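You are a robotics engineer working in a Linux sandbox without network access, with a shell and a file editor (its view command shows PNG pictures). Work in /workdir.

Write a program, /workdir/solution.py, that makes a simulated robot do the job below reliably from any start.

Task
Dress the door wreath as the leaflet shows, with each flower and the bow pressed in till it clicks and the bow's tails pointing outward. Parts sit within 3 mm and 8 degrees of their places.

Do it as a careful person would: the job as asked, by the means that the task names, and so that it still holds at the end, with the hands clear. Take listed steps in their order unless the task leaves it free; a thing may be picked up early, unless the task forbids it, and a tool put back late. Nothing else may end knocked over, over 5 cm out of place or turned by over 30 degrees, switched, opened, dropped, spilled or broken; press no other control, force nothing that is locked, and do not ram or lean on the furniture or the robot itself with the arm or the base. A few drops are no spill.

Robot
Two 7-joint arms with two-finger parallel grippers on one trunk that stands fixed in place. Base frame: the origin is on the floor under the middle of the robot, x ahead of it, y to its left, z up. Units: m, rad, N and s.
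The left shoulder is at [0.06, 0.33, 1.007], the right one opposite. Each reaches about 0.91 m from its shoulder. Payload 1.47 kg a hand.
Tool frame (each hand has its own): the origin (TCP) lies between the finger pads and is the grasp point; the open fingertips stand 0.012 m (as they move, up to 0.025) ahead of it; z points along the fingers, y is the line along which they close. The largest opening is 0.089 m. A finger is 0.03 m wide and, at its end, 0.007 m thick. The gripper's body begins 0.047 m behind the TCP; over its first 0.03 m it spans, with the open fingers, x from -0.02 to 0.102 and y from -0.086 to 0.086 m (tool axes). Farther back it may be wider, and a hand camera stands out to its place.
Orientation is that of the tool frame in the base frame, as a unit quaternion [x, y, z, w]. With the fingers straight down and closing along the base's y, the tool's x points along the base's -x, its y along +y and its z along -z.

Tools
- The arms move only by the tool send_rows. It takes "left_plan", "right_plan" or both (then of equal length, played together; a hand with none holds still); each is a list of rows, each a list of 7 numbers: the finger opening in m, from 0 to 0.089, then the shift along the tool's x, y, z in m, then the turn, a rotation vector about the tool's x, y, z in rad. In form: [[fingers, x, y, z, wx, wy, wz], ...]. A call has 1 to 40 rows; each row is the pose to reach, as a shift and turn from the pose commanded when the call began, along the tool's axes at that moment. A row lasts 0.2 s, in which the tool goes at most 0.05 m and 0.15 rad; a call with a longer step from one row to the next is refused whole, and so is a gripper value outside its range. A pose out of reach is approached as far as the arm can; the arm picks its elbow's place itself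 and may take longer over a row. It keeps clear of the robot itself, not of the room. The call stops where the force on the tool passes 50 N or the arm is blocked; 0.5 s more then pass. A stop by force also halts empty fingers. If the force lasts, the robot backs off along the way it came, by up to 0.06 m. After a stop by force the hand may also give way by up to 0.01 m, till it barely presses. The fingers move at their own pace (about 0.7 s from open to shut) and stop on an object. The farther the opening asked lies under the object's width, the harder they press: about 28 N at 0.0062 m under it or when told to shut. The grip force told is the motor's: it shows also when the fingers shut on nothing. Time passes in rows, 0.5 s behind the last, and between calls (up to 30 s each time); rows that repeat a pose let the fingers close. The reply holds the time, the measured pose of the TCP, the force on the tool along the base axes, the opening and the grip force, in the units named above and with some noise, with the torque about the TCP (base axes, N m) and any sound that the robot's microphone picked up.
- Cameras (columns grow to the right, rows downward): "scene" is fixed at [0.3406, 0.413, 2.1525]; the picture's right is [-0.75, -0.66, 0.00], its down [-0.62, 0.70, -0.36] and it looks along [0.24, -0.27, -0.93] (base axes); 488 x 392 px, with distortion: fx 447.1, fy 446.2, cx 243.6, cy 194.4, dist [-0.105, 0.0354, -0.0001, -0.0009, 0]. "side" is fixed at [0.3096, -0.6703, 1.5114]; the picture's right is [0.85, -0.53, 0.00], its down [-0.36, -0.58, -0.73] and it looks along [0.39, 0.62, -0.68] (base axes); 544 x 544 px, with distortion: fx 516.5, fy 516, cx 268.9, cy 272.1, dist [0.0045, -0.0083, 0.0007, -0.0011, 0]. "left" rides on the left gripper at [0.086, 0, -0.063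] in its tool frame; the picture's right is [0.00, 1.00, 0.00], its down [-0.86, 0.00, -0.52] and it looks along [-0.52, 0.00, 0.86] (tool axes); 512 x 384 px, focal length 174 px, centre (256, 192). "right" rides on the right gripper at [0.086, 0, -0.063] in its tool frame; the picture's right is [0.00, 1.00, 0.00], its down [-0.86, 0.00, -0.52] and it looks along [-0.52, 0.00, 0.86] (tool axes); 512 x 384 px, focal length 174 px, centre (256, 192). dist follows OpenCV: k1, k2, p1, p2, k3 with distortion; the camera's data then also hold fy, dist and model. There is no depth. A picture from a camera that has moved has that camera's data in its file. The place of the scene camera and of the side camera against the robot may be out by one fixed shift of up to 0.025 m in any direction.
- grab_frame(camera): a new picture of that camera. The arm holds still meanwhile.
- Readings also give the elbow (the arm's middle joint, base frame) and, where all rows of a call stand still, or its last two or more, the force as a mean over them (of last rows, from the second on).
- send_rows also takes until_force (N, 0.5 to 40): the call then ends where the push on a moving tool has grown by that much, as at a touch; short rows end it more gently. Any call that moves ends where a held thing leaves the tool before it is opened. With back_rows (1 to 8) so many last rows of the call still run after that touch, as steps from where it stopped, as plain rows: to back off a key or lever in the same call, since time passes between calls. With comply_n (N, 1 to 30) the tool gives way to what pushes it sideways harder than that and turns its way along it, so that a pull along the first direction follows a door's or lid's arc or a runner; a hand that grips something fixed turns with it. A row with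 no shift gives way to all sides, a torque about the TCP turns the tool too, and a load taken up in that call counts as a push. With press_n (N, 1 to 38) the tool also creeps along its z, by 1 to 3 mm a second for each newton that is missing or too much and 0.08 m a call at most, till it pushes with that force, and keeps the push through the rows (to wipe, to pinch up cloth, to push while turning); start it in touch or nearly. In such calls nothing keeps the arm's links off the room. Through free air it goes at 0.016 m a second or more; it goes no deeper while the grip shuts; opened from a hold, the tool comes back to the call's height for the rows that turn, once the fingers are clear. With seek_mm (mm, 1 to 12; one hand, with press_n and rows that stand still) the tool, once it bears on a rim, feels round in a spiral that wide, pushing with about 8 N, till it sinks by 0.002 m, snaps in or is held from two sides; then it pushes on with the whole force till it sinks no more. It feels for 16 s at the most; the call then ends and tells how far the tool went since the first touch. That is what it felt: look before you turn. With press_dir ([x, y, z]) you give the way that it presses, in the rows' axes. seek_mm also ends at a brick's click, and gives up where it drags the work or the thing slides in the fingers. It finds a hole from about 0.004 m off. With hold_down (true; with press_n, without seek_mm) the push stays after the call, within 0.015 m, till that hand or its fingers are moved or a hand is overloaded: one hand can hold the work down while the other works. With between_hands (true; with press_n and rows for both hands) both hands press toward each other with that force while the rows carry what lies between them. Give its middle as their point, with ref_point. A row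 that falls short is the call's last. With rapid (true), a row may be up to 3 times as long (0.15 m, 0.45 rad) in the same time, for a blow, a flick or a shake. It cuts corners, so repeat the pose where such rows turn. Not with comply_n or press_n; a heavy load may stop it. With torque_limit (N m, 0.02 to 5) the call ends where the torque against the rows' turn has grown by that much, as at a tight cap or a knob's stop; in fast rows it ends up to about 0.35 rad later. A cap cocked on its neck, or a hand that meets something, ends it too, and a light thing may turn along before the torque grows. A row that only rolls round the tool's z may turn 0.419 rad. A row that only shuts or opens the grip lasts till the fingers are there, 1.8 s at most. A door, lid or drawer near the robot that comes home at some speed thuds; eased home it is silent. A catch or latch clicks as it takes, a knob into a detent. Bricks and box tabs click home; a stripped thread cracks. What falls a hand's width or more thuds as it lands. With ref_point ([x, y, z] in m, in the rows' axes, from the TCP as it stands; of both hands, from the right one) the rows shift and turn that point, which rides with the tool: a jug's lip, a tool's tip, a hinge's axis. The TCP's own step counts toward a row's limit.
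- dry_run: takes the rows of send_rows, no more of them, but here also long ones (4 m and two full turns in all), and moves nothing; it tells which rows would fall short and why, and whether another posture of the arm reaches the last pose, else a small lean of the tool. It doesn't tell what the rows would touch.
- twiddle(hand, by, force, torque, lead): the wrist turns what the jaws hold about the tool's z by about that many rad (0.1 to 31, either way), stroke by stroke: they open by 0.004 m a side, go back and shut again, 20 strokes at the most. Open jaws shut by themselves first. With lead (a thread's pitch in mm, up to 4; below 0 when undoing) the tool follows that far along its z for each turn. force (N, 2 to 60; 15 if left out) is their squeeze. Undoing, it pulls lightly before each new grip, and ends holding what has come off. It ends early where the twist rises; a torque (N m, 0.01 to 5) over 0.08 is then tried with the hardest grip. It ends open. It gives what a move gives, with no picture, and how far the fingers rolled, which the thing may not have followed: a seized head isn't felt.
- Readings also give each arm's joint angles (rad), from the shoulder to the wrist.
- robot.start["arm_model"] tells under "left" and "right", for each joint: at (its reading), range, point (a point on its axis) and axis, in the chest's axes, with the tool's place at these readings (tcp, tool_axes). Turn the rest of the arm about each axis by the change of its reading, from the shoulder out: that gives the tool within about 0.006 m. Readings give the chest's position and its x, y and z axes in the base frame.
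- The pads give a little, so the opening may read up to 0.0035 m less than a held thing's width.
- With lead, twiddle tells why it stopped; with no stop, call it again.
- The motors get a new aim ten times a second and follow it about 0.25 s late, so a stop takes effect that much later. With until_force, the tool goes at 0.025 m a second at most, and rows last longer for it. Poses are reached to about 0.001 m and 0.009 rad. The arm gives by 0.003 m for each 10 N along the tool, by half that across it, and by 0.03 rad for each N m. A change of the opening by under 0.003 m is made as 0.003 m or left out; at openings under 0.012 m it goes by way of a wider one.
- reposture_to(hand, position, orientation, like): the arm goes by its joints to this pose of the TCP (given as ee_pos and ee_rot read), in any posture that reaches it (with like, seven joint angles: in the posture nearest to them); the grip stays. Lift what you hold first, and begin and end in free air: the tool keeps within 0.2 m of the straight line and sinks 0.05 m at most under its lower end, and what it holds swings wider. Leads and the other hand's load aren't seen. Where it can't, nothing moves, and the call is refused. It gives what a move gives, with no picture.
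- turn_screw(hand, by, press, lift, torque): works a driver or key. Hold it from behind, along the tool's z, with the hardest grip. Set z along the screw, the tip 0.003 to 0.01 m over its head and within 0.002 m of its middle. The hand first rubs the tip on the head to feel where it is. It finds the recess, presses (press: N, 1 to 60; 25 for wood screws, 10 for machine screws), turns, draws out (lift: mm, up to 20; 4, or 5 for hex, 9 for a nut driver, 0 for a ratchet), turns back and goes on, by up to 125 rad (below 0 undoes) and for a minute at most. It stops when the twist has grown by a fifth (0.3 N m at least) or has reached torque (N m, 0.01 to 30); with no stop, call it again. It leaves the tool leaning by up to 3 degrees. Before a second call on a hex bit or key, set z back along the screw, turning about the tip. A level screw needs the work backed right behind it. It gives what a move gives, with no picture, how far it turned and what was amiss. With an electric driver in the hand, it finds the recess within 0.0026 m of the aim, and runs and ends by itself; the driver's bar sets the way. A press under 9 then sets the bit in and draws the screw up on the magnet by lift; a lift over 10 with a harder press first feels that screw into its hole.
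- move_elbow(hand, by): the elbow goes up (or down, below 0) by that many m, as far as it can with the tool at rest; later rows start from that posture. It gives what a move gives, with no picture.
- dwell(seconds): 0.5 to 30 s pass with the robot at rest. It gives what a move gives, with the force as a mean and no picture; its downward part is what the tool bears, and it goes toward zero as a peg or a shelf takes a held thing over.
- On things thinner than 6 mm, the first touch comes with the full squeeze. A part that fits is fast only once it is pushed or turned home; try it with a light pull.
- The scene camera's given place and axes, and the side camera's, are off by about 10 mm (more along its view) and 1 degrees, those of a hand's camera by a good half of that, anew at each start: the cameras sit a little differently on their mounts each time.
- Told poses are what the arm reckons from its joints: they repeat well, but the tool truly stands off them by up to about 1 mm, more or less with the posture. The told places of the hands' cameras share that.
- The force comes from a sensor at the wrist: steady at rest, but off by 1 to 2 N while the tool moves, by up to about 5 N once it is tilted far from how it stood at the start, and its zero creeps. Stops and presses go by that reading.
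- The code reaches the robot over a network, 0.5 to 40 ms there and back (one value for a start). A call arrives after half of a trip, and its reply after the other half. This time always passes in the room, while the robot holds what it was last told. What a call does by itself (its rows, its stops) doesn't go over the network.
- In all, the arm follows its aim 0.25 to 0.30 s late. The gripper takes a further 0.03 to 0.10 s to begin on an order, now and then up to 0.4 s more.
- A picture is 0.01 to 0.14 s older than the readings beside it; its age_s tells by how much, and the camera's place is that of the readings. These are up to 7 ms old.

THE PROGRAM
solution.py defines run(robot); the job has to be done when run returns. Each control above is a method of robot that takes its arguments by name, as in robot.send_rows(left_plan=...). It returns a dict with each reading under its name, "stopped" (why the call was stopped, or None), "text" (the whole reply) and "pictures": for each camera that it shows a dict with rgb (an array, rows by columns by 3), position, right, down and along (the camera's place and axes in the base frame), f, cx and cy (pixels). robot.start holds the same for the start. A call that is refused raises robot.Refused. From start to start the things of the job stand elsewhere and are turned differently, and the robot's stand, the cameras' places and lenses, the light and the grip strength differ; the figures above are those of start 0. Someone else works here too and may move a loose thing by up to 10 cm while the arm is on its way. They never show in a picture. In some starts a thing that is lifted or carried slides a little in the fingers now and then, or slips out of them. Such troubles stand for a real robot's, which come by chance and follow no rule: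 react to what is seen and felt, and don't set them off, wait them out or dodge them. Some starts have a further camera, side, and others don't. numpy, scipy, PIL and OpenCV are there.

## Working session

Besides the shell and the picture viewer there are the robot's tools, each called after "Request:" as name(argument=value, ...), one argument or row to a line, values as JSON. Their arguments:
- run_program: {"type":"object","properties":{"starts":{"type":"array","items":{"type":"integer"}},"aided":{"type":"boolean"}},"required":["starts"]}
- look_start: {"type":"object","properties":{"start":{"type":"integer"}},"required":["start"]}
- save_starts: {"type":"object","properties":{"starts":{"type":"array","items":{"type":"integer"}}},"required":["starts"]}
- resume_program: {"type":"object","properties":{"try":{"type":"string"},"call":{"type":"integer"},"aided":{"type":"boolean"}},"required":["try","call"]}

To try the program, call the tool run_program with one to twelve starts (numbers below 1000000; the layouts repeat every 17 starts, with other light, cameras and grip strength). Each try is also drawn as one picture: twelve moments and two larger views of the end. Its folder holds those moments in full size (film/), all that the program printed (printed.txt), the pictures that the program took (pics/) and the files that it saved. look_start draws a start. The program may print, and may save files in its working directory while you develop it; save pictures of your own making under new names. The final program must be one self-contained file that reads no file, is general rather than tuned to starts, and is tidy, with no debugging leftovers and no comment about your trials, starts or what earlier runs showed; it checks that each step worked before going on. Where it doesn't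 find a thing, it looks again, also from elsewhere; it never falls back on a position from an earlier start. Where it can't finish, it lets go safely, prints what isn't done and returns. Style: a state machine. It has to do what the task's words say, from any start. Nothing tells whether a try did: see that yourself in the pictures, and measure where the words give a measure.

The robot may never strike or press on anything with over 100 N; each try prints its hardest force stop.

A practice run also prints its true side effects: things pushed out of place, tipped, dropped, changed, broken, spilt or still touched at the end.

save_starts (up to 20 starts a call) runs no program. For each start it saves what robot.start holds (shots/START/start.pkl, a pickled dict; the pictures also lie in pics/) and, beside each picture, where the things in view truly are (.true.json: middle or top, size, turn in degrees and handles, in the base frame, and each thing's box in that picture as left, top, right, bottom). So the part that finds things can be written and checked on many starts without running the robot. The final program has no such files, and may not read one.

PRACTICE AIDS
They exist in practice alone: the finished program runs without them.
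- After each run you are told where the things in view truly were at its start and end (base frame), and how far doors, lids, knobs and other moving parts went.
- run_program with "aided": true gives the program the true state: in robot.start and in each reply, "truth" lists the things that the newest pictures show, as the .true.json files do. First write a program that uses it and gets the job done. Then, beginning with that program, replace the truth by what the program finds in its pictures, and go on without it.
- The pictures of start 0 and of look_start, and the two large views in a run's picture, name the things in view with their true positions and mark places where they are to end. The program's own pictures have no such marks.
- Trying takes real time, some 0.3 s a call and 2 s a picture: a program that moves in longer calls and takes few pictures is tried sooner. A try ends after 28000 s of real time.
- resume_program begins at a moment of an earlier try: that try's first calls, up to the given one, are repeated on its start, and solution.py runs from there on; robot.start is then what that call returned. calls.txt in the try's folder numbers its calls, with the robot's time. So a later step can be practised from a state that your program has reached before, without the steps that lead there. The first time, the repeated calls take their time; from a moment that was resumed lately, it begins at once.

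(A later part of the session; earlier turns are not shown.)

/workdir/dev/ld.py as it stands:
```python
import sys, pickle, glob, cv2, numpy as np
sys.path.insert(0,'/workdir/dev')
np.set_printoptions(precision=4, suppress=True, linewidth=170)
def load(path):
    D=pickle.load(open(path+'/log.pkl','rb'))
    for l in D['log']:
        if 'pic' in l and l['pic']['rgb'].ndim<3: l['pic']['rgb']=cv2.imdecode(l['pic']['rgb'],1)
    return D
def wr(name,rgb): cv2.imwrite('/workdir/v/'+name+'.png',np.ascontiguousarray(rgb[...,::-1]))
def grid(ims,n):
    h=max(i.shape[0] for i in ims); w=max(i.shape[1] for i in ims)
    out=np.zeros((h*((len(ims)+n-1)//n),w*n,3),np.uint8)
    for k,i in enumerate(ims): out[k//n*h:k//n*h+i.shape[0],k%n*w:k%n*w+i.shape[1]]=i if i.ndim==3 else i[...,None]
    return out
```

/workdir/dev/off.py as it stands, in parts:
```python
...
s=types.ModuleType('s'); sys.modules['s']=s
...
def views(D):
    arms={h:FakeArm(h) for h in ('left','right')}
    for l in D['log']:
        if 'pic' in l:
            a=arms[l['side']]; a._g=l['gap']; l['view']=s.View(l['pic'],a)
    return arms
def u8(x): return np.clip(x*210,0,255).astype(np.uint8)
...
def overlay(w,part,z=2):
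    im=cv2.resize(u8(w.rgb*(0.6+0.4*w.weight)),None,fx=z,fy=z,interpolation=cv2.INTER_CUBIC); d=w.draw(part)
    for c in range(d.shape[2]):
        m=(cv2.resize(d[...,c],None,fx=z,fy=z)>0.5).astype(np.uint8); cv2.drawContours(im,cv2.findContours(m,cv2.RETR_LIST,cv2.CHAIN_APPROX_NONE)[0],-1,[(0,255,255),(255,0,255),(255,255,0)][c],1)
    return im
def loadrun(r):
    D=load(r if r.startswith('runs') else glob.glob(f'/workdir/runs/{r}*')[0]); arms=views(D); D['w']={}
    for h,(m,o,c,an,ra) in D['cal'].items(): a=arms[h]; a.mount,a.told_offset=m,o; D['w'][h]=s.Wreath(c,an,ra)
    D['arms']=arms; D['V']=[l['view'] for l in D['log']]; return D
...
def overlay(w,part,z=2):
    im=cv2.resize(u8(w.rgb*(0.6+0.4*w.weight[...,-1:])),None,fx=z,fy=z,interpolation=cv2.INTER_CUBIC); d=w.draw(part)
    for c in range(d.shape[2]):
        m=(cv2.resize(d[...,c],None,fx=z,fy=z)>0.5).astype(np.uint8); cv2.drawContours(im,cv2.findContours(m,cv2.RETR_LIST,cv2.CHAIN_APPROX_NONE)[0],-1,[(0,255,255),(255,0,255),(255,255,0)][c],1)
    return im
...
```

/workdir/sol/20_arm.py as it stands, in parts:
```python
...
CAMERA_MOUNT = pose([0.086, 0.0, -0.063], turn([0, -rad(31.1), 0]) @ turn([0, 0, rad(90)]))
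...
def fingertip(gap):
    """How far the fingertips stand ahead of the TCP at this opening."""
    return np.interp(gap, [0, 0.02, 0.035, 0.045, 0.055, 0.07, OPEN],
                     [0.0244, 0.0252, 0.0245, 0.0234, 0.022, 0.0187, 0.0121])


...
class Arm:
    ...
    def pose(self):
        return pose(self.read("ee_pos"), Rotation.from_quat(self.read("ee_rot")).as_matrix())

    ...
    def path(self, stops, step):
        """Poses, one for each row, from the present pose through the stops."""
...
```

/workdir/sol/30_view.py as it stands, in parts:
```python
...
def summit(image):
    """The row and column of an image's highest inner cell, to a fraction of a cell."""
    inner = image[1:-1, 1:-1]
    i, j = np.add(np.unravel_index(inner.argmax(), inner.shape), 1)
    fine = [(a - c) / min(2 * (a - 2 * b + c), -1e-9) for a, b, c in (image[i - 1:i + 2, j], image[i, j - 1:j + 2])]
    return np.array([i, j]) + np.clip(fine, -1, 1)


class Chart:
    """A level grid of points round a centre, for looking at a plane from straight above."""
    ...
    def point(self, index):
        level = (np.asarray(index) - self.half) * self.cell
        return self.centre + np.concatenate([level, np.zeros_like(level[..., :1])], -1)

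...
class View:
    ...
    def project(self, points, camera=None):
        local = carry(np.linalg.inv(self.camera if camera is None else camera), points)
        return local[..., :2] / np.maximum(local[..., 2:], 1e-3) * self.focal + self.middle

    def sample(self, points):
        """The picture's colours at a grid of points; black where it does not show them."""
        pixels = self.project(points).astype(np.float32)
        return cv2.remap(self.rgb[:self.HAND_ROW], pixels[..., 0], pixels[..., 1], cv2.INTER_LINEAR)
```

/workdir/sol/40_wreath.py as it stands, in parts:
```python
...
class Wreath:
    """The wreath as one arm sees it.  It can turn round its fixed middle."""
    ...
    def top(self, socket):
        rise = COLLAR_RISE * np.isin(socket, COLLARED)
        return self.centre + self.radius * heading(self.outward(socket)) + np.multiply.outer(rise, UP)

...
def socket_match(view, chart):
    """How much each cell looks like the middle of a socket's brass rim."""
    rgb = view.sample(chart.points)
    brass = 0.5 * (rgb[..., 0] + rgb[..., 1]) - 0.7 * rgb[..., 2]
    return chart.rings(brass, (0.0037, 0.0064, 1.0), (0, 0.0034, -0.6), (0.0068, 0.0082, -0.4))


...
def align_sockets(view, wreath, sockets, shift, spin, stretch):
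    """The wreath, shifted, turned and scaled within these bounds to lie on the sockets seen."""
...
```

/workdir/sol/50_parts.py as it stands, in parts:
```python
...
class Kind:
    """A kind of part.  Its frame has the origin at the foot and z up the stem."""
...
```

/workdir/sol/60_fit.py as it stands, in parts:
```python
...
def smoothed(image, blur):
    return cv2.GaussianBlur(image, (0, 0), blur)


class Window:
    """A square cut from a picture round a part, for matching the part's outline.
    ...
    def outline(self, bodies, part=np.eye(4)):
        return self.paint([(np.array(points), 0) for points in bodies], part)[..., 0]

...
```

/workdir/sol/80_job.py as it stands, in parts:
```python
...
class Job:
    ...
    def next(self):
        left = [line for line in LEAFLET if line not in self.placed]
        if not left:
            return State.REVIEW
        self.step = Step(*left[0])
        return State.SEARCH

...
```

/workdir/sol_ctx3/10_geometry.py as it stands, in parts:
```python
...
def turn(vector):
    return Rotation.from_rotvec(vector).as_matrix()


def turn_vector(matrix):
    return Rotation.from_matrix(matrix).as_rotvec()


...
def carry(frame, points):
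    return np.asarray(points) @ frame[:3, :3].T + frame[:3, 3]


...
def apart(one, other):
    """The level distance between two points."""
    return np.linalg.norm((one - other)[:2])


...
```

View /workdir/v/a.png

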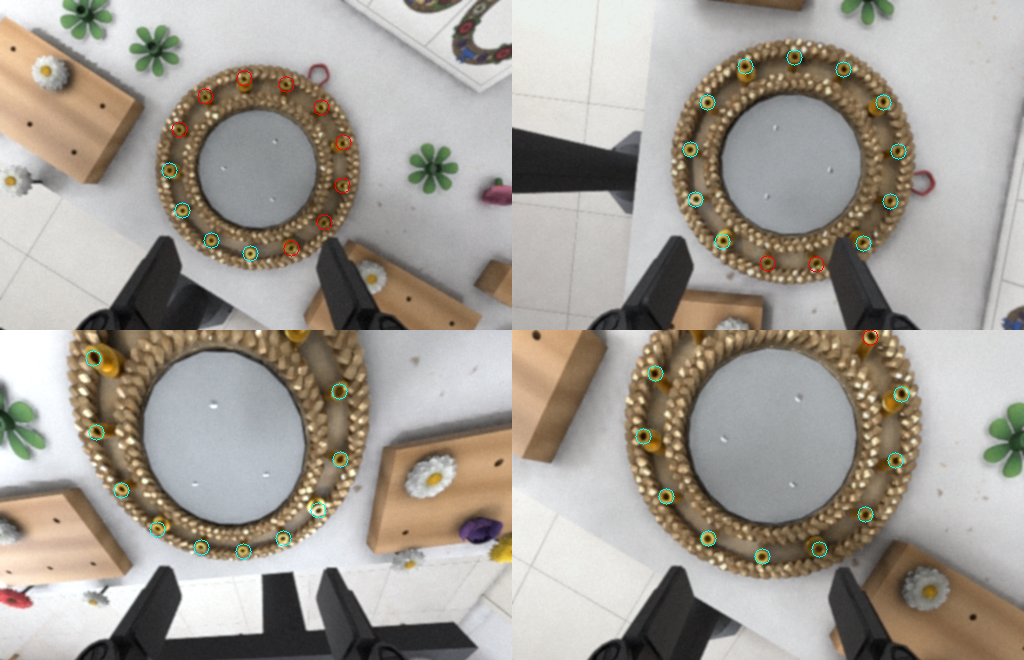

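```bash
cd /workdir && cat > dev/v10.py <<'EOF'
from off import *
D=load('runs/016_start28'); arms=views(D); L=D['log']; a=arms['right']
V=[l['view'] for l in L[10:20]]; shots=V[3:]; a.told_offset=np.mean([l['tool'][:3,3]-l['view'].told[:3,3] for l in L[13:20]],0)
print([l['pic'].get('age_s') for l in L[13:20]],L[13]['pic']['f'],L[3]['pic']['f'],[k for k in L[13]['pic']])
x=np.array([ 0.0051,-0.0017,-0.0023,-0.0008,-0.0095,0.0161,0.6802,0.0476,0.7666,-0.0301,0.12])
a.mount=s.CAMERA_MOUNT@s.pose(x[:3],s.turn(x[3:6])); W=s.Wreath(x[6:9],x[9],x[10])
ims=[]
for v in shots:
    E=[]
    for k in range(13):
        ch=s.Chart(W.top(k),0.013,0.0004); im=u8(v.sample(ch.points)).copy(); m=s.socket_match(v,ch); m[np.linalg.norm(ch.points-W.top(k),axis=-1)>0.005]=0; p=s.summit(m)
        im=cv2.resize(im,(78,78)); cv2.circle(im,(39,39),1,(0,255,255),-1); cv2.circle(im,tuple(int(q*78/65+.6) for q in p[::-1]),1,(255,0,0),-1); cv2.putText(im,f'{m.max():.2f}'[1:],(0,10),0,0.4,(255,255,255)); ims.append(im)
        if m.max()>0.06: E.append(v.project(ch.point(p))-v.project(W.top(k)))
    print(len(E),np.median(E,0).round(2),np.std(E,0).round(2))
wr('a',grid(ims,13))
EOF
python dev/v10.py
```

```text
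[0.049, 0.021, 0.042, 0.037, 0.035, 0.03, 0.025] 173.9 173.9 ['position', 'right', 'down', 'along', 'f', 'cx', 'cy', 'age_s', 'rgb']
12 [-0.16 -0.35] [0.22 0.29]
13 [-0.3   0.09] [0.33 0.39]
9 [-0.37  0.2 ] [0.5  0.46]
11 [-0.34  0.02] [0.63 1.93]
13 [0.05 0.58] [0.34 0.44]
10 [1.97 0.04] [0.54 0.63]
13 [ 1.16 -0.55] [0.34 0.64]
```

View /workdir/v/a.png

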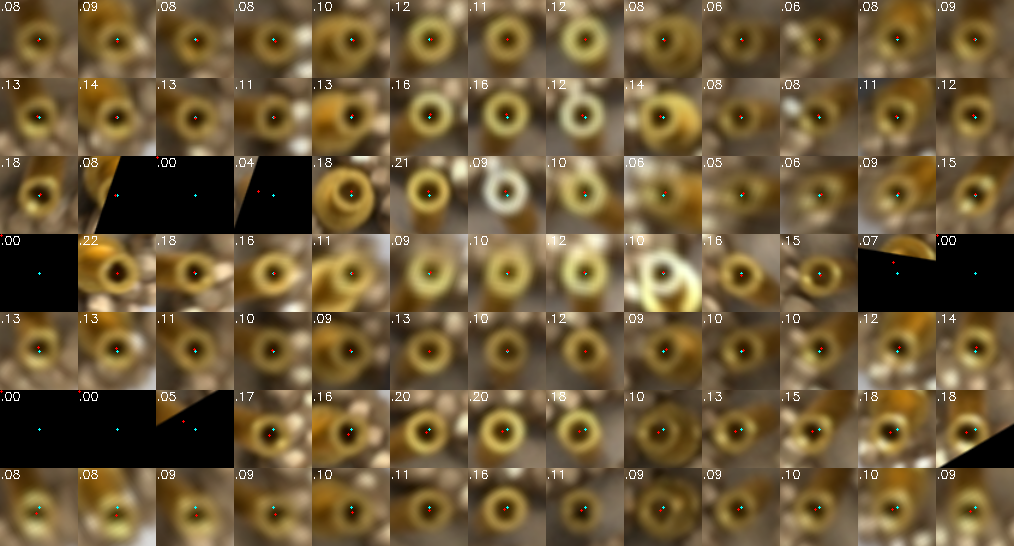

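```bash
cd /workdir && cat > dev/v12.py <<'EOF'
from off import *
from itertools import product
from scipy.optimize import least_squares
import os
def gather():
    C={}
    for r in sorted(glob.glob('/workdir/runs/01[236]_*')):
        D=load(r); arms=views(D); L=D['log']
        for h,i0 in (('left',0),('right',10)):
            a=arms[h]; LL=L[i0:i0+10]
            if any(l['side']!=h or l['tag']!='prepare' for l in LL): continue
            V=[l['view'] for l in LL]; rough=next(filter(None,map(s.find_wreath,V[2::-1]))); shots=V[3:]
            a.told_offset=np.mean([l['tool'][:3,3]-l['view'].told[:3,3] for l in LL[3:]],0)
            G=[s.align_sockets(v,rough,np.arange(13),0.027,0.1,0.08) for v in shots]
            px=np.full((7,13,2),np.nan)
            for n,k in product(range(7),range(13)):
                ch=s.Chart(G[n].top(k),0.013,0.0004); m=s.socket_match(shots[n],ch); m[np.linalg.norm(ch.points-G[n].top(k),axis=-1)>0.005]=0; p=ch.point(s.summit(m)); q=shots[n].project(p)
                if m.max()>0.06 and s.apart(p,G[n].top(k))<0.004 and np.all(np.abs(q-shots[n].middle)<shots[n].middle-12): px[n,k]=q
            C[r[-11:],h]=dict(px=px,tools=[v.tool for v in shots],rough=(rough.centre,rough.angle),f=shots[0].focal,offs=[l['tool'][:3,3]-l['view'].told[:3,3] for l in LL[3:]],
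               rot=[s.turn_vector(l['tool'][:3,:3].T@l['view'].told[:3,:3]) for l in LL[3:]])
    pickle.dump(C,open('/workdir/dev/v12.pkl','wb'))
if not os.path.exists('/workdir/dev/v12.pkl'): gather()
C=pickle.load(open('/workdir/dev/v12.pkl','rb'))
def solve(c,sp=None,sr=None,foc=False):
    px=c['px']; seen=np.isfinite(px[...,0])
    def err(x):
        M=s.CAMERA_MOUNT@s.pose(x[:3],s.turn(x[3:6])); W=s.Wreath(x[6:9],x[9],x[10]); P=W.top(np.arange(13)); E=[]
        for n,T in enumerate(c['tools']):
            d=x[12+6*n:18+6*n] if sp else np.zeros(6)
            l=s.carry(np.linalg.inv(T@s.pose(d[:3],s.turn(d[3:]))@M),P); E.append(l[:,:2]/l[:,2:]*c['f']*(1+x[11])+[256,192])
        return np.r_[(np.array(E)-px)[seen].ravel(),x[:3]/0.04,x[3:6]/0.05,(x[10]-.12)/0.0005,x[11]/(0.1 if foc else 1e-4),(x[12:].reshape(-1,2,3)/np.array([sp or 1,sr or 1])[:,None]).ravel()*0.35]
    x=np.r_[np.zeros(6),c['rough'][0],c['rough'][1],.12,0,np.zeros(42 if sp else 0)]
    r=least_squares(err,x,loss='soft_l1',f_scale=0.5,x_scale=0.001); res=np.full(px.shape,np.nan); res[seen]=r.fun[:2*seen.sum()].reshape(-1,2)
    return r.x,res
if __name__=='__main__':
  for key,c in C.items():
    x,res=solve(c); m=np.linalg.norm(np.nanmedian(res,1),axis=1)
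    print(key[0][-2:],key[1][0],np.isfinite(res[...,0]).sum(),'ang %.3f'%x[9],(x[6:9]*1000).round(1),'view offs',m.round(1),'med %.2f'%np.nanmedian(np.linalg.norm(res,axis=-1)),'offsd',(np.std(c['offs'],0).max()*1000).round(2),np.abs(c['rot']).max().round(4))
EOF
python dev/v12.py
```

```text
t0 l 80 ang 0.004 [679.7  50.6 766.7] view offs [0.  0.1 0.1 0.2 0.2 0.2 0.1] med 0.20 offsd 0.17 0.0034
t0 r 80 ang 0.004 [680.2  49.3 767. ] view offs [0.1 0.3 0.2 0.1 0.1 0.1 0.1] med 0.22 offsd 0.18 0.0037
18 l 80 ang 0.004 [678.4 149.2 767.2] view offs [0.2 0.2 0.2 0.2 0.3 0.1 0.3] med 0.32 offsd 0.19 0.0021
18 r 77 ang 0.001 [679.8 149.5 766.9] view offs [0.1 0.1 0.2 0.2 0.2 0.2 0.1] med 0.17 offsd 0.17 0.0023
19 l 80 ang 0.003 [681.5 -48.5 767.1] view offs [0.1 0.1 0.1 0.  0.1 0.3 0.1] med 0.20 offsd 0.18 0.0035
19 r 81 ang 0.007 [680.8 -49.8 767.8] view offs [0.6 0.2 0.3 0.1 0.2 0.6 0.3] med 0.34 offsd 0.14 0.0024
21 l 80 ang 0.001 [680.3 -50.3 766.9] view offs [0.1 0.2 0.1 0.1 0.2 0.2 0.1] med 0.17 offsd 0.17 0.0015
21 r 81 ang 0.001 [680.  -50.4 766.7] view offs [0.1 0.2 0.1 0.2 0.1 0.2 0. ] med 0.17 offsd 0.16 0.0032
24 l 80 ang 0.000 [680.   50.  767.2] view offs [0.1 0.1 0.2 0.  0.2 0.1 0.1] med 0.16 offsd 0.24 0.0029
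24 r 81 ang 0.004 [680.   50.5 767.1] view offs [0.2 0.1 0.2 0.1 0.3 0.3 0. ] med 0.22 offsd 0.13 0.0015
25 l 80 ang 0.000 [679.6 -50.  766.4] view offs [0.1 0.1 0.1 0.1 0.1 0.1 0.2] med 0.18 offsd 0.12 0.0031
25 r 81 ang 0.003 [678.8 -50.4 765.6] view offs [0.2 0.3 0.1 0.3 0.5 0.3 0.2] med 0.32 offsd 0.2 0.0044
27 l 80 ang 0.002 [679.9  49.1 767.7] view offs [0.3 0.2 0.1 0.3 0.1 0.3 0.1] med 0.23 offsd 0.19 0.0017
27 r 81 ang -0.001 [680.2  49.9 766.6] view offs [0.1 0.2 0.2 0.1 0.1 0.1 0.1] med 0.22 offsd 0.17 0.0024
17 l 81 ang -0.004 [678.8  49.1 766.3] view offs [0.1 0.4 0.1 0.  0.2 0.  1. ] med 0.26 offsd 0.14 0.0034
17 r 81 ang 0.003 [679.9  49.4 768.6] view offs [0.2 0.3 0.1 0.2 0.4 0.3 0.3] med 0.28 offsd 0.12 0.0036
18 l 79 ang 0.004 [678.6 149.2 766.6] view offs [0.1 0.1 0.2 0.3 0.3 0.2 0.2] med 0.27 offsd 0.12 0.0029
18 r 75 ang 0.002 [679.8 149.5 766.4] view offs [0.  0.1 0.2 0.2 0.1 0.2 0. ] med 0.18 offsd 0.19 0.0022
20 l 80 ang 0.005 [679.9  50.8 766.6] view offs [0.1 0.1 0.1 0.1 0.  0.1 0. ] med 0.13 offsd 0.12 0.0032
20 r 81 ang 0.005 [679.7  50.2 766.9] view offs [0.  0.1 0.  0.1 0.2 0.2 0.3] med 0.25 offsd 0.16 0.0021
22 l 81 ang -0.003 [679.  -50.1 767.3] view offs [0.1 0.3 0.3 0.3 0.1 0.3 0.6] med 0.31 offsd 0.18 0.0026
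22 r 80 ang 0.007 [679.2 -49.7 765.6] view offs [0.6 0.2 0.1 0.3 0.4 0.1 0.4] med 0.34 offsd 0.19 0.0019
25 l 80 ang 0.001 [679.5 -50.  766.2] view offs [0.2 0.1 0.1 0.1 0.1 0.3 0.2] med 0.22 offsd 0.24 0.0047
25 r 81 ang 0.007 [678.6 -50.4 765.7] view offs [0.1 0.2 0.2 0.3 0.3 0.2 0.4] med 0.30 offsd 0.21 0.0042
28 l 81 ang -0.003 [680.2  49.7 767.8] view offs [0.1 0.2 0.3 0.2 0.2 0.4 0.3] med 0.27 offsd 0.17 0.0016
28 r 78 ang -0.029 [680.2  47.5 767.1] view offs [0.2 0.4 0.6 0.4 0.9 1.7 1.1] med 0.74 offsd 0.22 0.0022
```

```bash
cd /workdir && cat > dev/v13.py <<'EOF'
from off import *
from itertools import product
import collections
def one(view,tool,gap,kind,side):
    blade = [(0.011, 0), (0.0138, -0.0012), (0.015, -0.004), (0.015, -0.045)], 0.007
    rib = [(0.003, -0.008), (0.009, -0.014), (0.009, -0.045)], 0.012
    tip = s.fingertip(gap); t0=tool
    fingers = [[(edge * x, side * (gap / 2 + y), tip + z) for x, z in profile for y in (0, thick) for edge in (1, -1)] for profile, thick in (blade, rib)]
    ends = list(product((-0.02, 0.02), (side*(gap/2-0.005), side*(gap / 2 + 0.016)), (tip + 0.004, tip - 0.014)))
    tot=np.zeros(2)
    for _ in range(4):
        window = s.Window(view, kind, np.array([0,side*gap/2,tip]), tool)
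        light = np.minimum(window.rgb.max(-1) + 0.5 * window.seen.max(-1), 0.7)
        edges = (s.smoothed(light, 1.5) - light) * cv2.erode(np.float32(light > 0), np.ones((9, 9)))
        drawn = window.outline(fingers)
        pattern = (s.smoothed(drawn, 0.6) - s.smoothed(drawn, 1.5)) * window.outline([ends])
        down, right = s.summit(cv2.matchTemplate(edges, pattern[4:-4, 4:-4], cv2.TM_CCORR)) - 4
        tool = tool @ s.pose(0.9 * window.CELL * np.array([right, down, 0]) @ window.from_frame[:3, :3]); tot+=0.9*np.array([right,down])
    return tot,window,fingers
if __name__=='__main__':
  ims=[]
  for r in sorted(glob.glob('/workdir/runs/01[36]_*')):
    D=loadrun('runs/'+r.split('/')[-1]); L=D['log']
    for h in D['cal']:
        out=''
        for name,sel in (('open',lambda l:l['gap']>0.088 and l['tag']=='prepare'),('pick',lambda l:l['tag']=='pick' and 0.04<l['gap']<0.075)):
            R=[]
            for l in [l for l in L if l['side']==h and sel(l)][:8]:
                v=l['view']; a,w,f=one(v,v.tool,l['gap'],s.COLLAR,1); b=one(v,v.tool,l['gap'],s.COLLAR,-1)[0]; R.append(np.r_[(a+b)/2,a-b])
                if name=='open' and len(R)==1 and len(ims)<6:
                    w.kind=s.Kind('',('green',),[(np.array(p),0) for p in f],0,0,0,0,[]); ims.append(overlay(w,np.eye(4),3))
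            if R: out+=f' {name}{len(R)} {np.median(R,0).round(1)} sd{np.std(R,0).max().round(1)}'
        print(r[-2:],h[0],'ang %.3f'%D['cal'][h][3],out)
  wr('a',grid(ims,3))
EOF
python dev/v13.py
```

```text
18 l ang 0.006  open8 [ 0.7  1.9  1.8 -0.8] sd0.4 pick8 [ 0.7  1.1  1.4 -0.8] sd0.3
18 r ang 0.004  open8 [ 0.2  0.7  1.6 -0. ] sd0.2 pick6 [ 0.3  0.3  1.1 -0. ] sd0.3
19 l ang 0.002  open8 [-0.1  0.6  1.6 -0.4] sd0.2 pick4 [-0.1  0.   1.  -0.7] sd0.3
19 r ang 0.006  open8 [ 0.9  0.4  1.7 -1. ] sd0.3 pick2 [ 0.9  0.2  1.4 -0.6] sd0.4
21 l ang 0.002  open8 [ 0.2  0.6  1.6 -0.3] sd0.2 pick1 [-0.   0.1  0.7 -0.9] sd0.0
21 r ang 0.002  open8 [ 0.3  0.7  1.5 -0.1] sd0.3 pick2 [ 0.3  0.6  1.2 -0.2] sd0.2
24 l ang -0.015  open8 [ 0.1  0.6  1.6 -0.1] sd0.2 pick8 [ 0.   0.1  1.2 -0.3] sd0.3
24 r ang -0.011  open8 [ 0.5  0.6  1.7 -0.7] sd0.2 pick2 [ 0.4  0.1  1.5 -0.3] sd0.1
25 l ang -0.008  open8 [ 0.3  0.7  1.3 -0.6] sd0.2
25 r ang -0.005  open8 [ 0.1  0.5  1.1 -0. ] sd0.1 pick1 [0.  0.1 0.8 0.3] sd0.0
27 l ang 0.008  open8 [ 0.3  0.7  1.5 -0.4] sd0.5 pick5 [ 0.4  0.4  1.1 -0.2] sd0.3
27 r ang 0.006  open8 [ 0.2  0.8  1.8 -0. ] sd0.4 pick8 [ 0.1  0.2  1.3 -0.1] sd0.3
17 l ang -0.003  open8 [ 0.4  1.1  1.3 -0.5] sd0.3 pick2 [ 0.4  0.6  1.3 -0.3] sd0.2
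17 r ang 0.002  open8 [ 0.5  0.7  1.1 -0.5] sd0.1 pick1 [ 0.4  0.3  1.  -0.7] sd0.0
18 l ang -0.003  open8 [ 0.6  1.6  1.6 -0.9] sd0.5 pick1 [ 0.5  0.7  1.  -0.7] sd0.0
18 r ang -0.005  open8 [ 0.3  0.5  1.2 -0.1] sd0.2
20 l ang 0.004  open8 [ 0.3  0.7  1.5 -0.3] sd0.2 pick1 [ 0.3  0.2  1.1 -0.1] sd0.0
20 r ang 0.004  open8 [ 0.3  1.5  2.1 -0.6] sd0.5 pick4 [ 0.3  0.9  2.  -0.9] sd0.8
22 l ang 0.001  open8 [ 0.1  1.5  2.  -0.4] sd0.3 pick1 [ 0.1  1.1  1.8 -0.1] sd0.0
22 r ang 0.007  open8 [ 0.5  1.4  1.5 -0.2] sd0.3 pick6 [ 0.4  0.8  1.3 -0.1] sd0.1
25 l ang 0.003  open8 [ 0.4  0.6  1.2 -0.7] sd0.2 pick1 [ 0.4  0.3  1.1 -0.6] sd0.0
25 r ang 0.009  open8 [ 0.3  0.7  1.1 -0.5] sd0.1
28 l ang -0.004  open8 [-0.1  1.   1.9 -0.1] sd0.3
```

View /workdir/v/a.png

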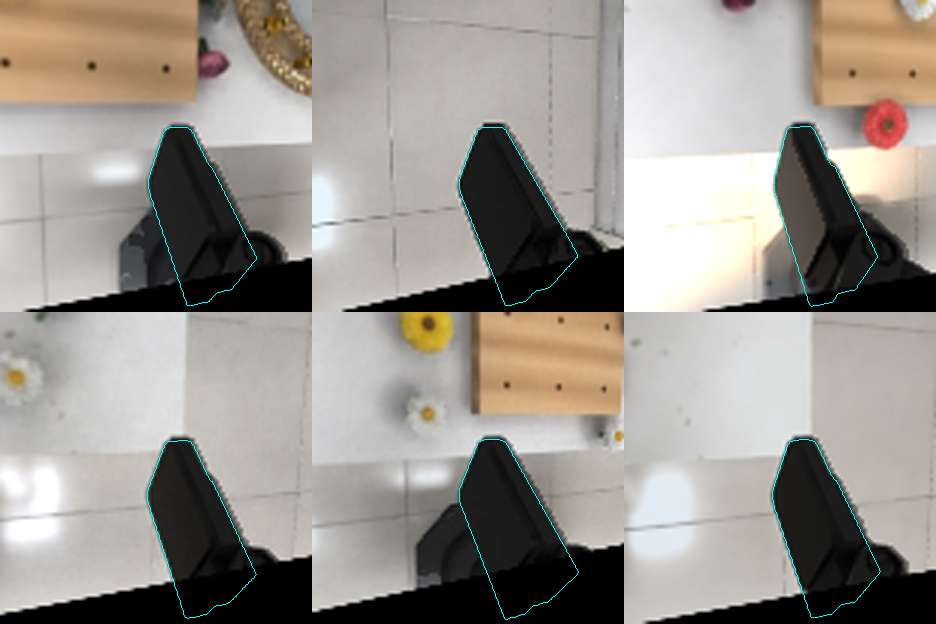

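```bash
cd /workdir && wc -l sol/*.py && cat mk.sh && cat dev/tail_log.py
```

```text
   22 sol/00_head.py
   68 sol/10_geometry.py
  215 sol/20_arm.py
  111 sol/30_view.py
  121 sol/40_wreath.py
   99 sol/50_parts.py
  220 sol/60_fit.py
  212 sol/70_plan.py
  488 sol/80_job.py
 1556 total
#!/bin/sh
# usage: mk.sh [extra python]  -> solution.py with dev logging
cat sol/*.py dev/tail_log.py > solution.py; echo "$1" >> solution.py; python -m pyflakes solution.py 2>/dev/null; python -c "import solution"


# ---- dev logging
import pickle, time, traceback
np.set_printoptions(precision=4, suppress=True, linewidth=200)
LOG=[]; CUR={'state':'','job':None,'truth':[]}
def _t():
    return f"[{CUR['job'].link.reading['time_s']:.0f}]"
def _ang(T): return np.degrees(attitude_angles(T[:3,:3])).round().astype(int)
def _truth(kind,near):
    T=[t for t in CUR['truth'] or [] if all(w in t['name'] for w in kind.name.split())]
    return min(T,key=lambda t:np.linalg.norm(np.array(t['centre'])-near)) if T else None
def _cmp(kind,part):
    c=carry(part,[0.013*(kind is BOW),0,kind.height/2]); t=_truth(kind,c)
    s=f"at {c.round(3)} tilt {np.degrees(tilt(part)):.0f}"
    if t and np.linalg.norm(c-t['centre'])<0.05:
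        s+=f" | err {((c-t['centre'])*1000).round(1)} true tilt {t['tilt']}"
        if kind is BOW: s+=f" yawerr {np.degrees(wrapped(bearing(part[:3,0])-rad(t['yaw']-90))):.1f}"
    return s
def _look(self):
    r=self.link.robot.grab_frame(camera=self.side); pic=r['pictures'][self.side]; CUR['truth']=r.get('truth')
    v=View(pic,self); v.n=len(LOG); v.truth=r.get('truth'); p=dict(pic); p['rgb']=cv2.imencode('.png',pic['rgb'])[1] if KEEP else None
    j=CUR['job']
    LOG.append(dict(tag=CUR['state'],side=self.side,pic=p,tool=self.pose,gap=self.gap,truth=r.get('truth'),kind=j.step.kind.name,socket=j.step.socket,time=self.link.reading['time_s']))
    return v
Arm.look=_look
FITS=[]
_fr=fit_resting
def fit_resting(views,kind,guess,beside,tilting=True):
    f=_fr(views,kind,guess,beside,tilting); CUR['truth']=views[-1].truth; q=f.overlaps().min()
    FITS.append(dict(what='rest',views=[v.n for v in views],kind=kind.name,guess=guess,part=f.part,q=q,state=CUR['state'],beside=[(k.name,p) for k,p in beside],tilting=tilting))
    print(f"   fit #{views[0].n} q{q:.2f}",_cmp(kind,f.part)); return f
_fh=fit_held
def fit_held(kind,expected,gap,shots):
    P,q=_fh(kind,expected,gap,shots); own=shots[0][0]; CUR['truth']=own.truth or shots[1][0].truth
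    FITS.append(dict(what='held',own=own.n,others=[(v.n,T) for v,T in shots[1:]],kind=kind.name,expected=expected,part=P,q=q.min(),gap=gap))
    print(f"   held #{own.n} q{[round(float(x),2) for x in q]} foot moved {((P-expected)[:3,3]*1000).round(1)} turned {np.degrees(swing(expected[:3,2],P[:3,2])).round()}",_cmp(kind,own.tool@P)); return P,q
_lk=likeness
def likeness(*a):
    r=_lk(*a); print(f"   like {r:.2f}"); return r
_feel=Arm.feel
def _f(self,goal,force=2.0,step=0.004):
    F0=np.array(self.read('contact_force')); r=_feel(self,goal,force,step)
    print(f"   feel {force} {r} {_ang(goal)} left {((self.pose-goal)[:3,3]*1000).round(1)} dF {(self.read('contact_force')-F0).round(1)}", (self.link.reading['stopped'] or '')[:150] if VERBOSE else ''); return r
Arm.feel=_f
_grip=Arm.grip
def _g(self,hold):
    r=_grip(self,hold); print(f"   grip {r} w{hold.width} asked {self.asked_gap:.4f} gap {self.gap} f {self.grip_force}"); return r
Arm.grip=_g
_rep=Arm.reposture
def _r(self,goal,*a):
    J=np.round(self.read('joint angles'),1); r=_rep(self,goal,*a); print('   reposture',self.side,r,goal[:3,3].round(2),_ang(goal),J); return r
Arm.reposture=_r
_send=Link.send
def _s(self,**o):
    r=_send(self,**o)
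    for l in r['text'].split('\n'):
        if 'heard' in l: print('   ',_t(),l[:100])
    if r['stopped'] and 'until_force' not in o: print('   STOP',_t(),r['stopped'][:200])
    return r
Link.send=_s
_sight=Job.sight
def _si(self,placing):
    b=self.wreath.top(self.step.socket); r=_sight(self,placing); print('   socket',r.round(4),'moved',((r-b)*1000).round(1)); return r
Job.sight=_si
def _wrap(name):
    f=getattr(Job,name)
    def g(self):
        CUR['state']=name
        if name=='search': print(_t(),'==',self.step.kind.name,self.step.socket)
        elif name!='next': print(' ',_t(),name,self.arm.side[0])
        if name=='next' and len(self.placed)>=LIMIT: return State.FINISH
        return f(self)
    setattr(Job,name,g)
for _st in State:
    if _st is not State.END: _wrap(_st.name.lower())
KEEP=True; VERBOSE=True; LIMIT=99
def run(robot):
    j=CUR['job']=Job(robot); t0=time.time()
    try: j.run()
    except Exception: traceback.print_exc(); print(traceback.format_exc())
    print(' '*2500)
    print('real',round(time.time()-t0),'pictures',len(LOG))
    pickle.dump(dict(log=LOG,fits=FITS,cal={a.side:(a.mount,a.told_offset,j.wreaths[a].centre,j.wreaths[a].angle,j.wreaths[a].radius) for a in j.arms if a in j.wreaths}),open('log.pkl','wb'))
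```

```bash
cd /workdir && cat sol/00_head.py sol/10_geometry.py sol/20_arm.py
```

```text
"""Dress the door wreath as the leaflet shows.

Both hand cameras are first calibrated on the wreath's sockets.  Each part is then found,
picked, measured in the fingers by the other hand's camera, set on its socket, pressed home
and checked.  Poses are 4 x 4 matrices in the base frame; units are m, rad and N.
"""
from dataclasses import dataclass, field
from enum import Enum, auto
from itertools import product

import cv2
import numpy as np
from scipy.optimize import least_squares
from scipy.spatial.transform import Rotation

rad = np.radians
UP = np.array([0.0, 0.0, 1.0])


class Trouble(Exception):
    """A step did not work out."""


# ---------------------------------------------------------------------------- geometry

def turn(vector):
    return Rotation.from_rotvec(vector).as_matrix()


def turn_vector(matrix):
    return Rotation.from_matrix(matrix).as_rotvec()


def pose(position=(0, 0, 0), rotation=np.eye(3)):
    result = np.eye(4)
    result[:3, :3], result[:3, 3] = rotation, position
    return result


def moved(frame, shift):
    return pose(frame[:3, 3] + shift, frame[:3, :3])


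def carry(frame, points):
    return np.asarray(points) @ frame[:3, :3].T + frame[:3, 3]


def unit(vector):
    return vector / np.linalg.norm(vector, axis=-1, keepdims=True)


def heading(angle):
    return np.stack([np.cos(angle), np.sin(angle), np.zeros_like(angle)], -1)


def bearing(vector):
    return np.arctan2(vector[..., 1], vector[..., 0])


def apart(one, other):
    """The level distance between two points."""
    return np.linalg.norm((one - other)[:2])


def wrapped(angle):
    return (angle + np.pi) % (2 * np.pi) - np.pi


def swing(start, end):
    """The shortest turn, as a vector, that takes one direction to another."""
    axis = np.cross(start, end)
    size = np.linalg.norm(axis)
    return axis / size * np.arctan2(size, start @ end) if size > 1e-9 else np.zeros(3)


def tilt(frame):
    return np.arccos(np.clip(frame[2, 2], -1, 1))


def attitude(twist, pitch=0.0, roll=0.0):
    """Tool axes: fingers down with the camera toward `twist`, then pitched camera-up."""
    return turn(UP * twist) @ np.diag([1.0, -1.0, -1.0]) @ turn([roll, pitch, 0.0])


def attitude_angles(rotation):
    """The inverse of `attitude`."""
    level = turn(swing(rotation[:, 2], -UP)) @ rotation
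    roll, pitch, _ = turn_vector(level.T @ rotation)
    return np.array([bearing(level[:, 0]), pitch, roll])


# ---------------------------------------------------------------------------- arms

OPEN = 0.089
CAMERA_MOUNT = pose([0.086, 0.0, -0.063], turn([0, -rad(31.1), 0]) @ turn([0, 0, rad(90)]))
CAMERA_AIM = unit(np.array([-0.4, 0.0, 0.92]))      # a line of sight that the fingers leave free
ARM_LENGTH, WRIST_TO_TCP, WRIST_OFFSET = 0.6488, 0.2468, 0.076
TWIST_RANGE = rad(145)
TRAVEL_HEIGHT, SWING_HEIGHT = 0.875, 0.95
EASY_POSTURE = [-2.0, 0.8, 2.0, 2.5, -0.8, 0.9, 0.4]      # elbow up and out


def fingertip(gap):
    """How far the fingertips stand ahead of the TCP at this opening."""
    return np.interp(gap, [0, 0.02, 0.035, 0.045, 0.055, 0.07, OPEN],
                     [0.0244, 0.0252, 0.0245, 0.0234, 0.022, 0.0187, 0.0121])


class Link:
    """The connection to the robot, with its newest readings."""

    def __init__(self, robot):
        self.robot, self.reading = robot, robot.start
        self.clicks = 0

    def send(self, **order):
        try:
            self.reading = self.robot.send_rows(**order)
        except self.robot.Refused as refusal:
            raise Trouble(f"a move was refused: {refusal}")
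        self.clicks += "snap" in self.reading["text"]
        return self.reading


class Arm:
    def __init__(self, link, side):
        self.link, self.side = link, side
        self.sign = 1 if side == "left" else -1
        self.shoulder = np.array([0.06, 0.33 * self.sign, 1.007])
        self.parking = pose([0.45, 0.40 * self.sign, 0.98], attitude(0, rad(20)))
        self.asked_gap = OPEN
        self.mount = CAMERA_MOUNT
        self.told_offset = np.zeros(3)      # from the tool's place as pictures tell it to its readings
        model = link.robot.start["arm_model"][side]
        self.roll_sign = np.sign(-np.dot(model["axis"][6], model["tool_axes"][2]))

    def read(self, name):
        return self.link.reading[f"{self.side}_{name}"]

    @property
    def pose(self):
        return pose(self.read("ee_pos"), Rotation.from_quat(self.read("ee_rot")).as_matrix())

    @property
    def gap(self):
        return self.read("finger_gap")

    @property
    def grip_force(self):
        return self.read("grasp_force")

    @property
    def wrist_flipped(self):
        forearm_roll, wrist_bend = self.read("joint angles")[4:6]
        return wrist_bend < 0 or abs(forearm_roll) > 2.7

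    def azimuth(self, point):
        return bearing(point - self.shoulder)

    def slack(self, position, direction):
        """Spare reach with the TCP at `position` and the fingers along `direction`."""
        span = position - WRIST_TO_TCP * direction - self.shoulder
        along = np.sum(span * direction, -1)
        across = np.linalg.norm(span - along[..., None] * direction, axis=-1)
        return ARM_LENGTH - np.hypot(along, across - WRIST_OFFSET)

    def coordinates(self, frame, wrist_roll=0.0):
        """Position, twist, pitch and roll; the twist lies on the turn that the wrist allows."""
        angles = attitude_angles(frame[:3, :3])
        middle = self.azimuth(frame[:3, 3]) + wrist_roll
        angles[0] = middle + wrapped(angles[0] - middle)
        return np.r_[frame[:3, 3], angles]

    def path(self, stops, step):
        """Poses, one for each row, from the present pose through the stops."""
        here = self.coordinates(self.pose, np.clip(self.roll_sign * self.read("joint angles")[6], -0.5, 0.5))
        poses = []
        for stop in stops:
            there = self.coordinates(stop)
            change = there - here
            rows = max(np.linalg.norm(change[:3]) / step, np.linalg.norm(change[3:]) / 0.12)
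            if rows < 0.03 and stop is not stops[-1]:
                continue
            for share in np.linspace(0, 1, int(rows) + 2)[1:]:
                point = here + share * change
                poses.append(pose(point[:3], attitude(*point[3:])))
            here = there
        return poses

    def rows(self, poses):
        steps = np.linalg.inv(self.pose) @ np.array(poses)
        return [[self.asked_gap, *s[:3, 3].tolist(), *turn_vector(s[:3, :3]).tolist()] for s in steps]

    def send(self, rows, **options):
        return self.link.send(**{f"{self.side}_plan": rows}, **options)

    def can_follow(self, *stops):
        poses = self.path(stops, 0.1)
        kept = np.unique(np.linspace(0, len(poses) - 1, 40).round().astype(int))
        try:
            reply = self.link.robot.dry_run(**{f"{self.side}_plan": self.rows([poses[k] for k in kept])})
        except self.link.robot.Refused:
            return False
        return "every row is in reach" in reply["text"]

    def miss(self, goal):
        """How far the tool is from a pose, with turns counted at a lever of 0.05 m."""
        error = np.linalg.inv(goal) @ self.pose
        return np.linalg.norm(np.r_[error[:3, 3], 0.05 * turn_vector(error[:3, :3])])

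    def move(self, *stops, step=0.04, within=0.003):
        """Go through free air; a stop on the way or a missed goal is a trouble."""
        goal = stops[-1]
        for _ in range(3):
            poses = self.path(stops, step) + [goal] * 2
            for first in range(0, len(poses), 20):
                stretch = poses[first:first + 20]
                reply = self.send(self.rows(stretch))
                if reply["stopped"]:
                    raise Trouble(reply["stopped"])
                if self.miss(stretch[-1]) > 0.01:
                    break
            if not within < self.miss(goal) < 0.03:
                break
            stops = [goal]
        if self.miss(goal) > max(within, 0.0015):
            raise Trouble(f"the {self.side} arm fell short")

    def reposture(self, goal):
        """Go to a pose by the joints, in an easy posture; tell whether it went."""
        try:
            self.link.reading = self.link.robot.reposture_to(
                hand=self.side, position=goal[:3, 3].tolist(), like=EASY_POSTURE,
                orientation=Rotation.from_matrix(goal[:3, :3]).as_quat().tolist())
        except self.link.robot.Refused:
            return False
        return self.miss(goal) < 0.01

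    def feel(self, goal, force=2.0, step=0.004):
        """Go straight to a pose until something is touched; tell whether it was."""
        poses = self.path([goal], step)
        return bool(self.send(self.rows(poses[:40]), until_force=force)["stopped"])

    def set_gap(self, gap):
        self.asked_gap = float(np.clip(gap, 0, OPEN))
        return self.send([[self.asked_gap, 0, 0, 0, 0, 0, 0]] * 3)

    def grip(self, hold):
        """Close in small steps, so as not to crush the part; tell whether it is held."""
        for under in np.arange(-0.0026, 0.008, 0.0031):
            self.set_gap(hold.width - under)
            if self.grip_force > hold.force:
                return under > -0.002
        return False

    def holds(self):
        return self.grip_force > 1.5 and self.asked_gap > 0

    def within_reach(self, frame, spare=0.012):
        """The pose, drawn toward the shoulder as far as needed."""
        while self.slack(frame[:3, 3], frame[:3, 2]) < spare:
            frame = moved(frame, -0.005 * heading(self.azimuth(frame[:3, 3])))
        return frame

    def raised(self, frame, height, spare=0.004):
        return self.within_reach(moved(frame, UP * max(0.0, height - frame[2, 3])), spare)

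    def get_to(self, goal, *ahead, within=0.003):
        """Go to a pose over the things on the table, in a posture that also reaches `ahead`.

        Tells whether the arm found a way.
        """
        def straight():
            stops = [self.raised(self.pose, TRAVEL_HEIGHT), self.raised(goal, TRAVEL_HEIGHT), goal]
            if not self.can_follow(*stops, *ahead):
                return False
            self.move(*stops, within=within)
            return True

        if not self.wrist_flipped and straight():
            return True
        backed = moved(self.pose, -0.04 * heading(self.azimuth(self.pose[:3, 3])))
        self.move(self.raised(backed, SWING_HEIGHT, 0.04), within=np.inf)
        if self.pose[2, 3] < TRAVEL_HEIGHT:
            return straight()
        return any(self.reposture(start) and straight() for start in (self.raised(goal, SWING_HEIGHT, 0.02), self.parking))

    def travel(self, goal, within=0.003):
        if not self.get_to(goal, within=within):
            raise Trouble(f"the {self.side} arm cannot reach there")

    def park(self):
        if self.miss(self.parking) > 0.03:
            self.travel(self.parking, within=0.02)

    def viewpoint(self, target, distance, rotation, floor):
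        """A pose no lower than `floor` from which the hand camera sees the target."""
        position = target - rotation @ (distance * CAMERA_AIM + CAMERA_MOUNT[:3, 3])
        position[2] = max(position[2], floor)
        return self.within_reach(pose(position, rotation))

    def look(self):
        picture = self.link.robot.grab_frame(camera=self.side)["pictures"][self.side]
        return View(picture, self)
```

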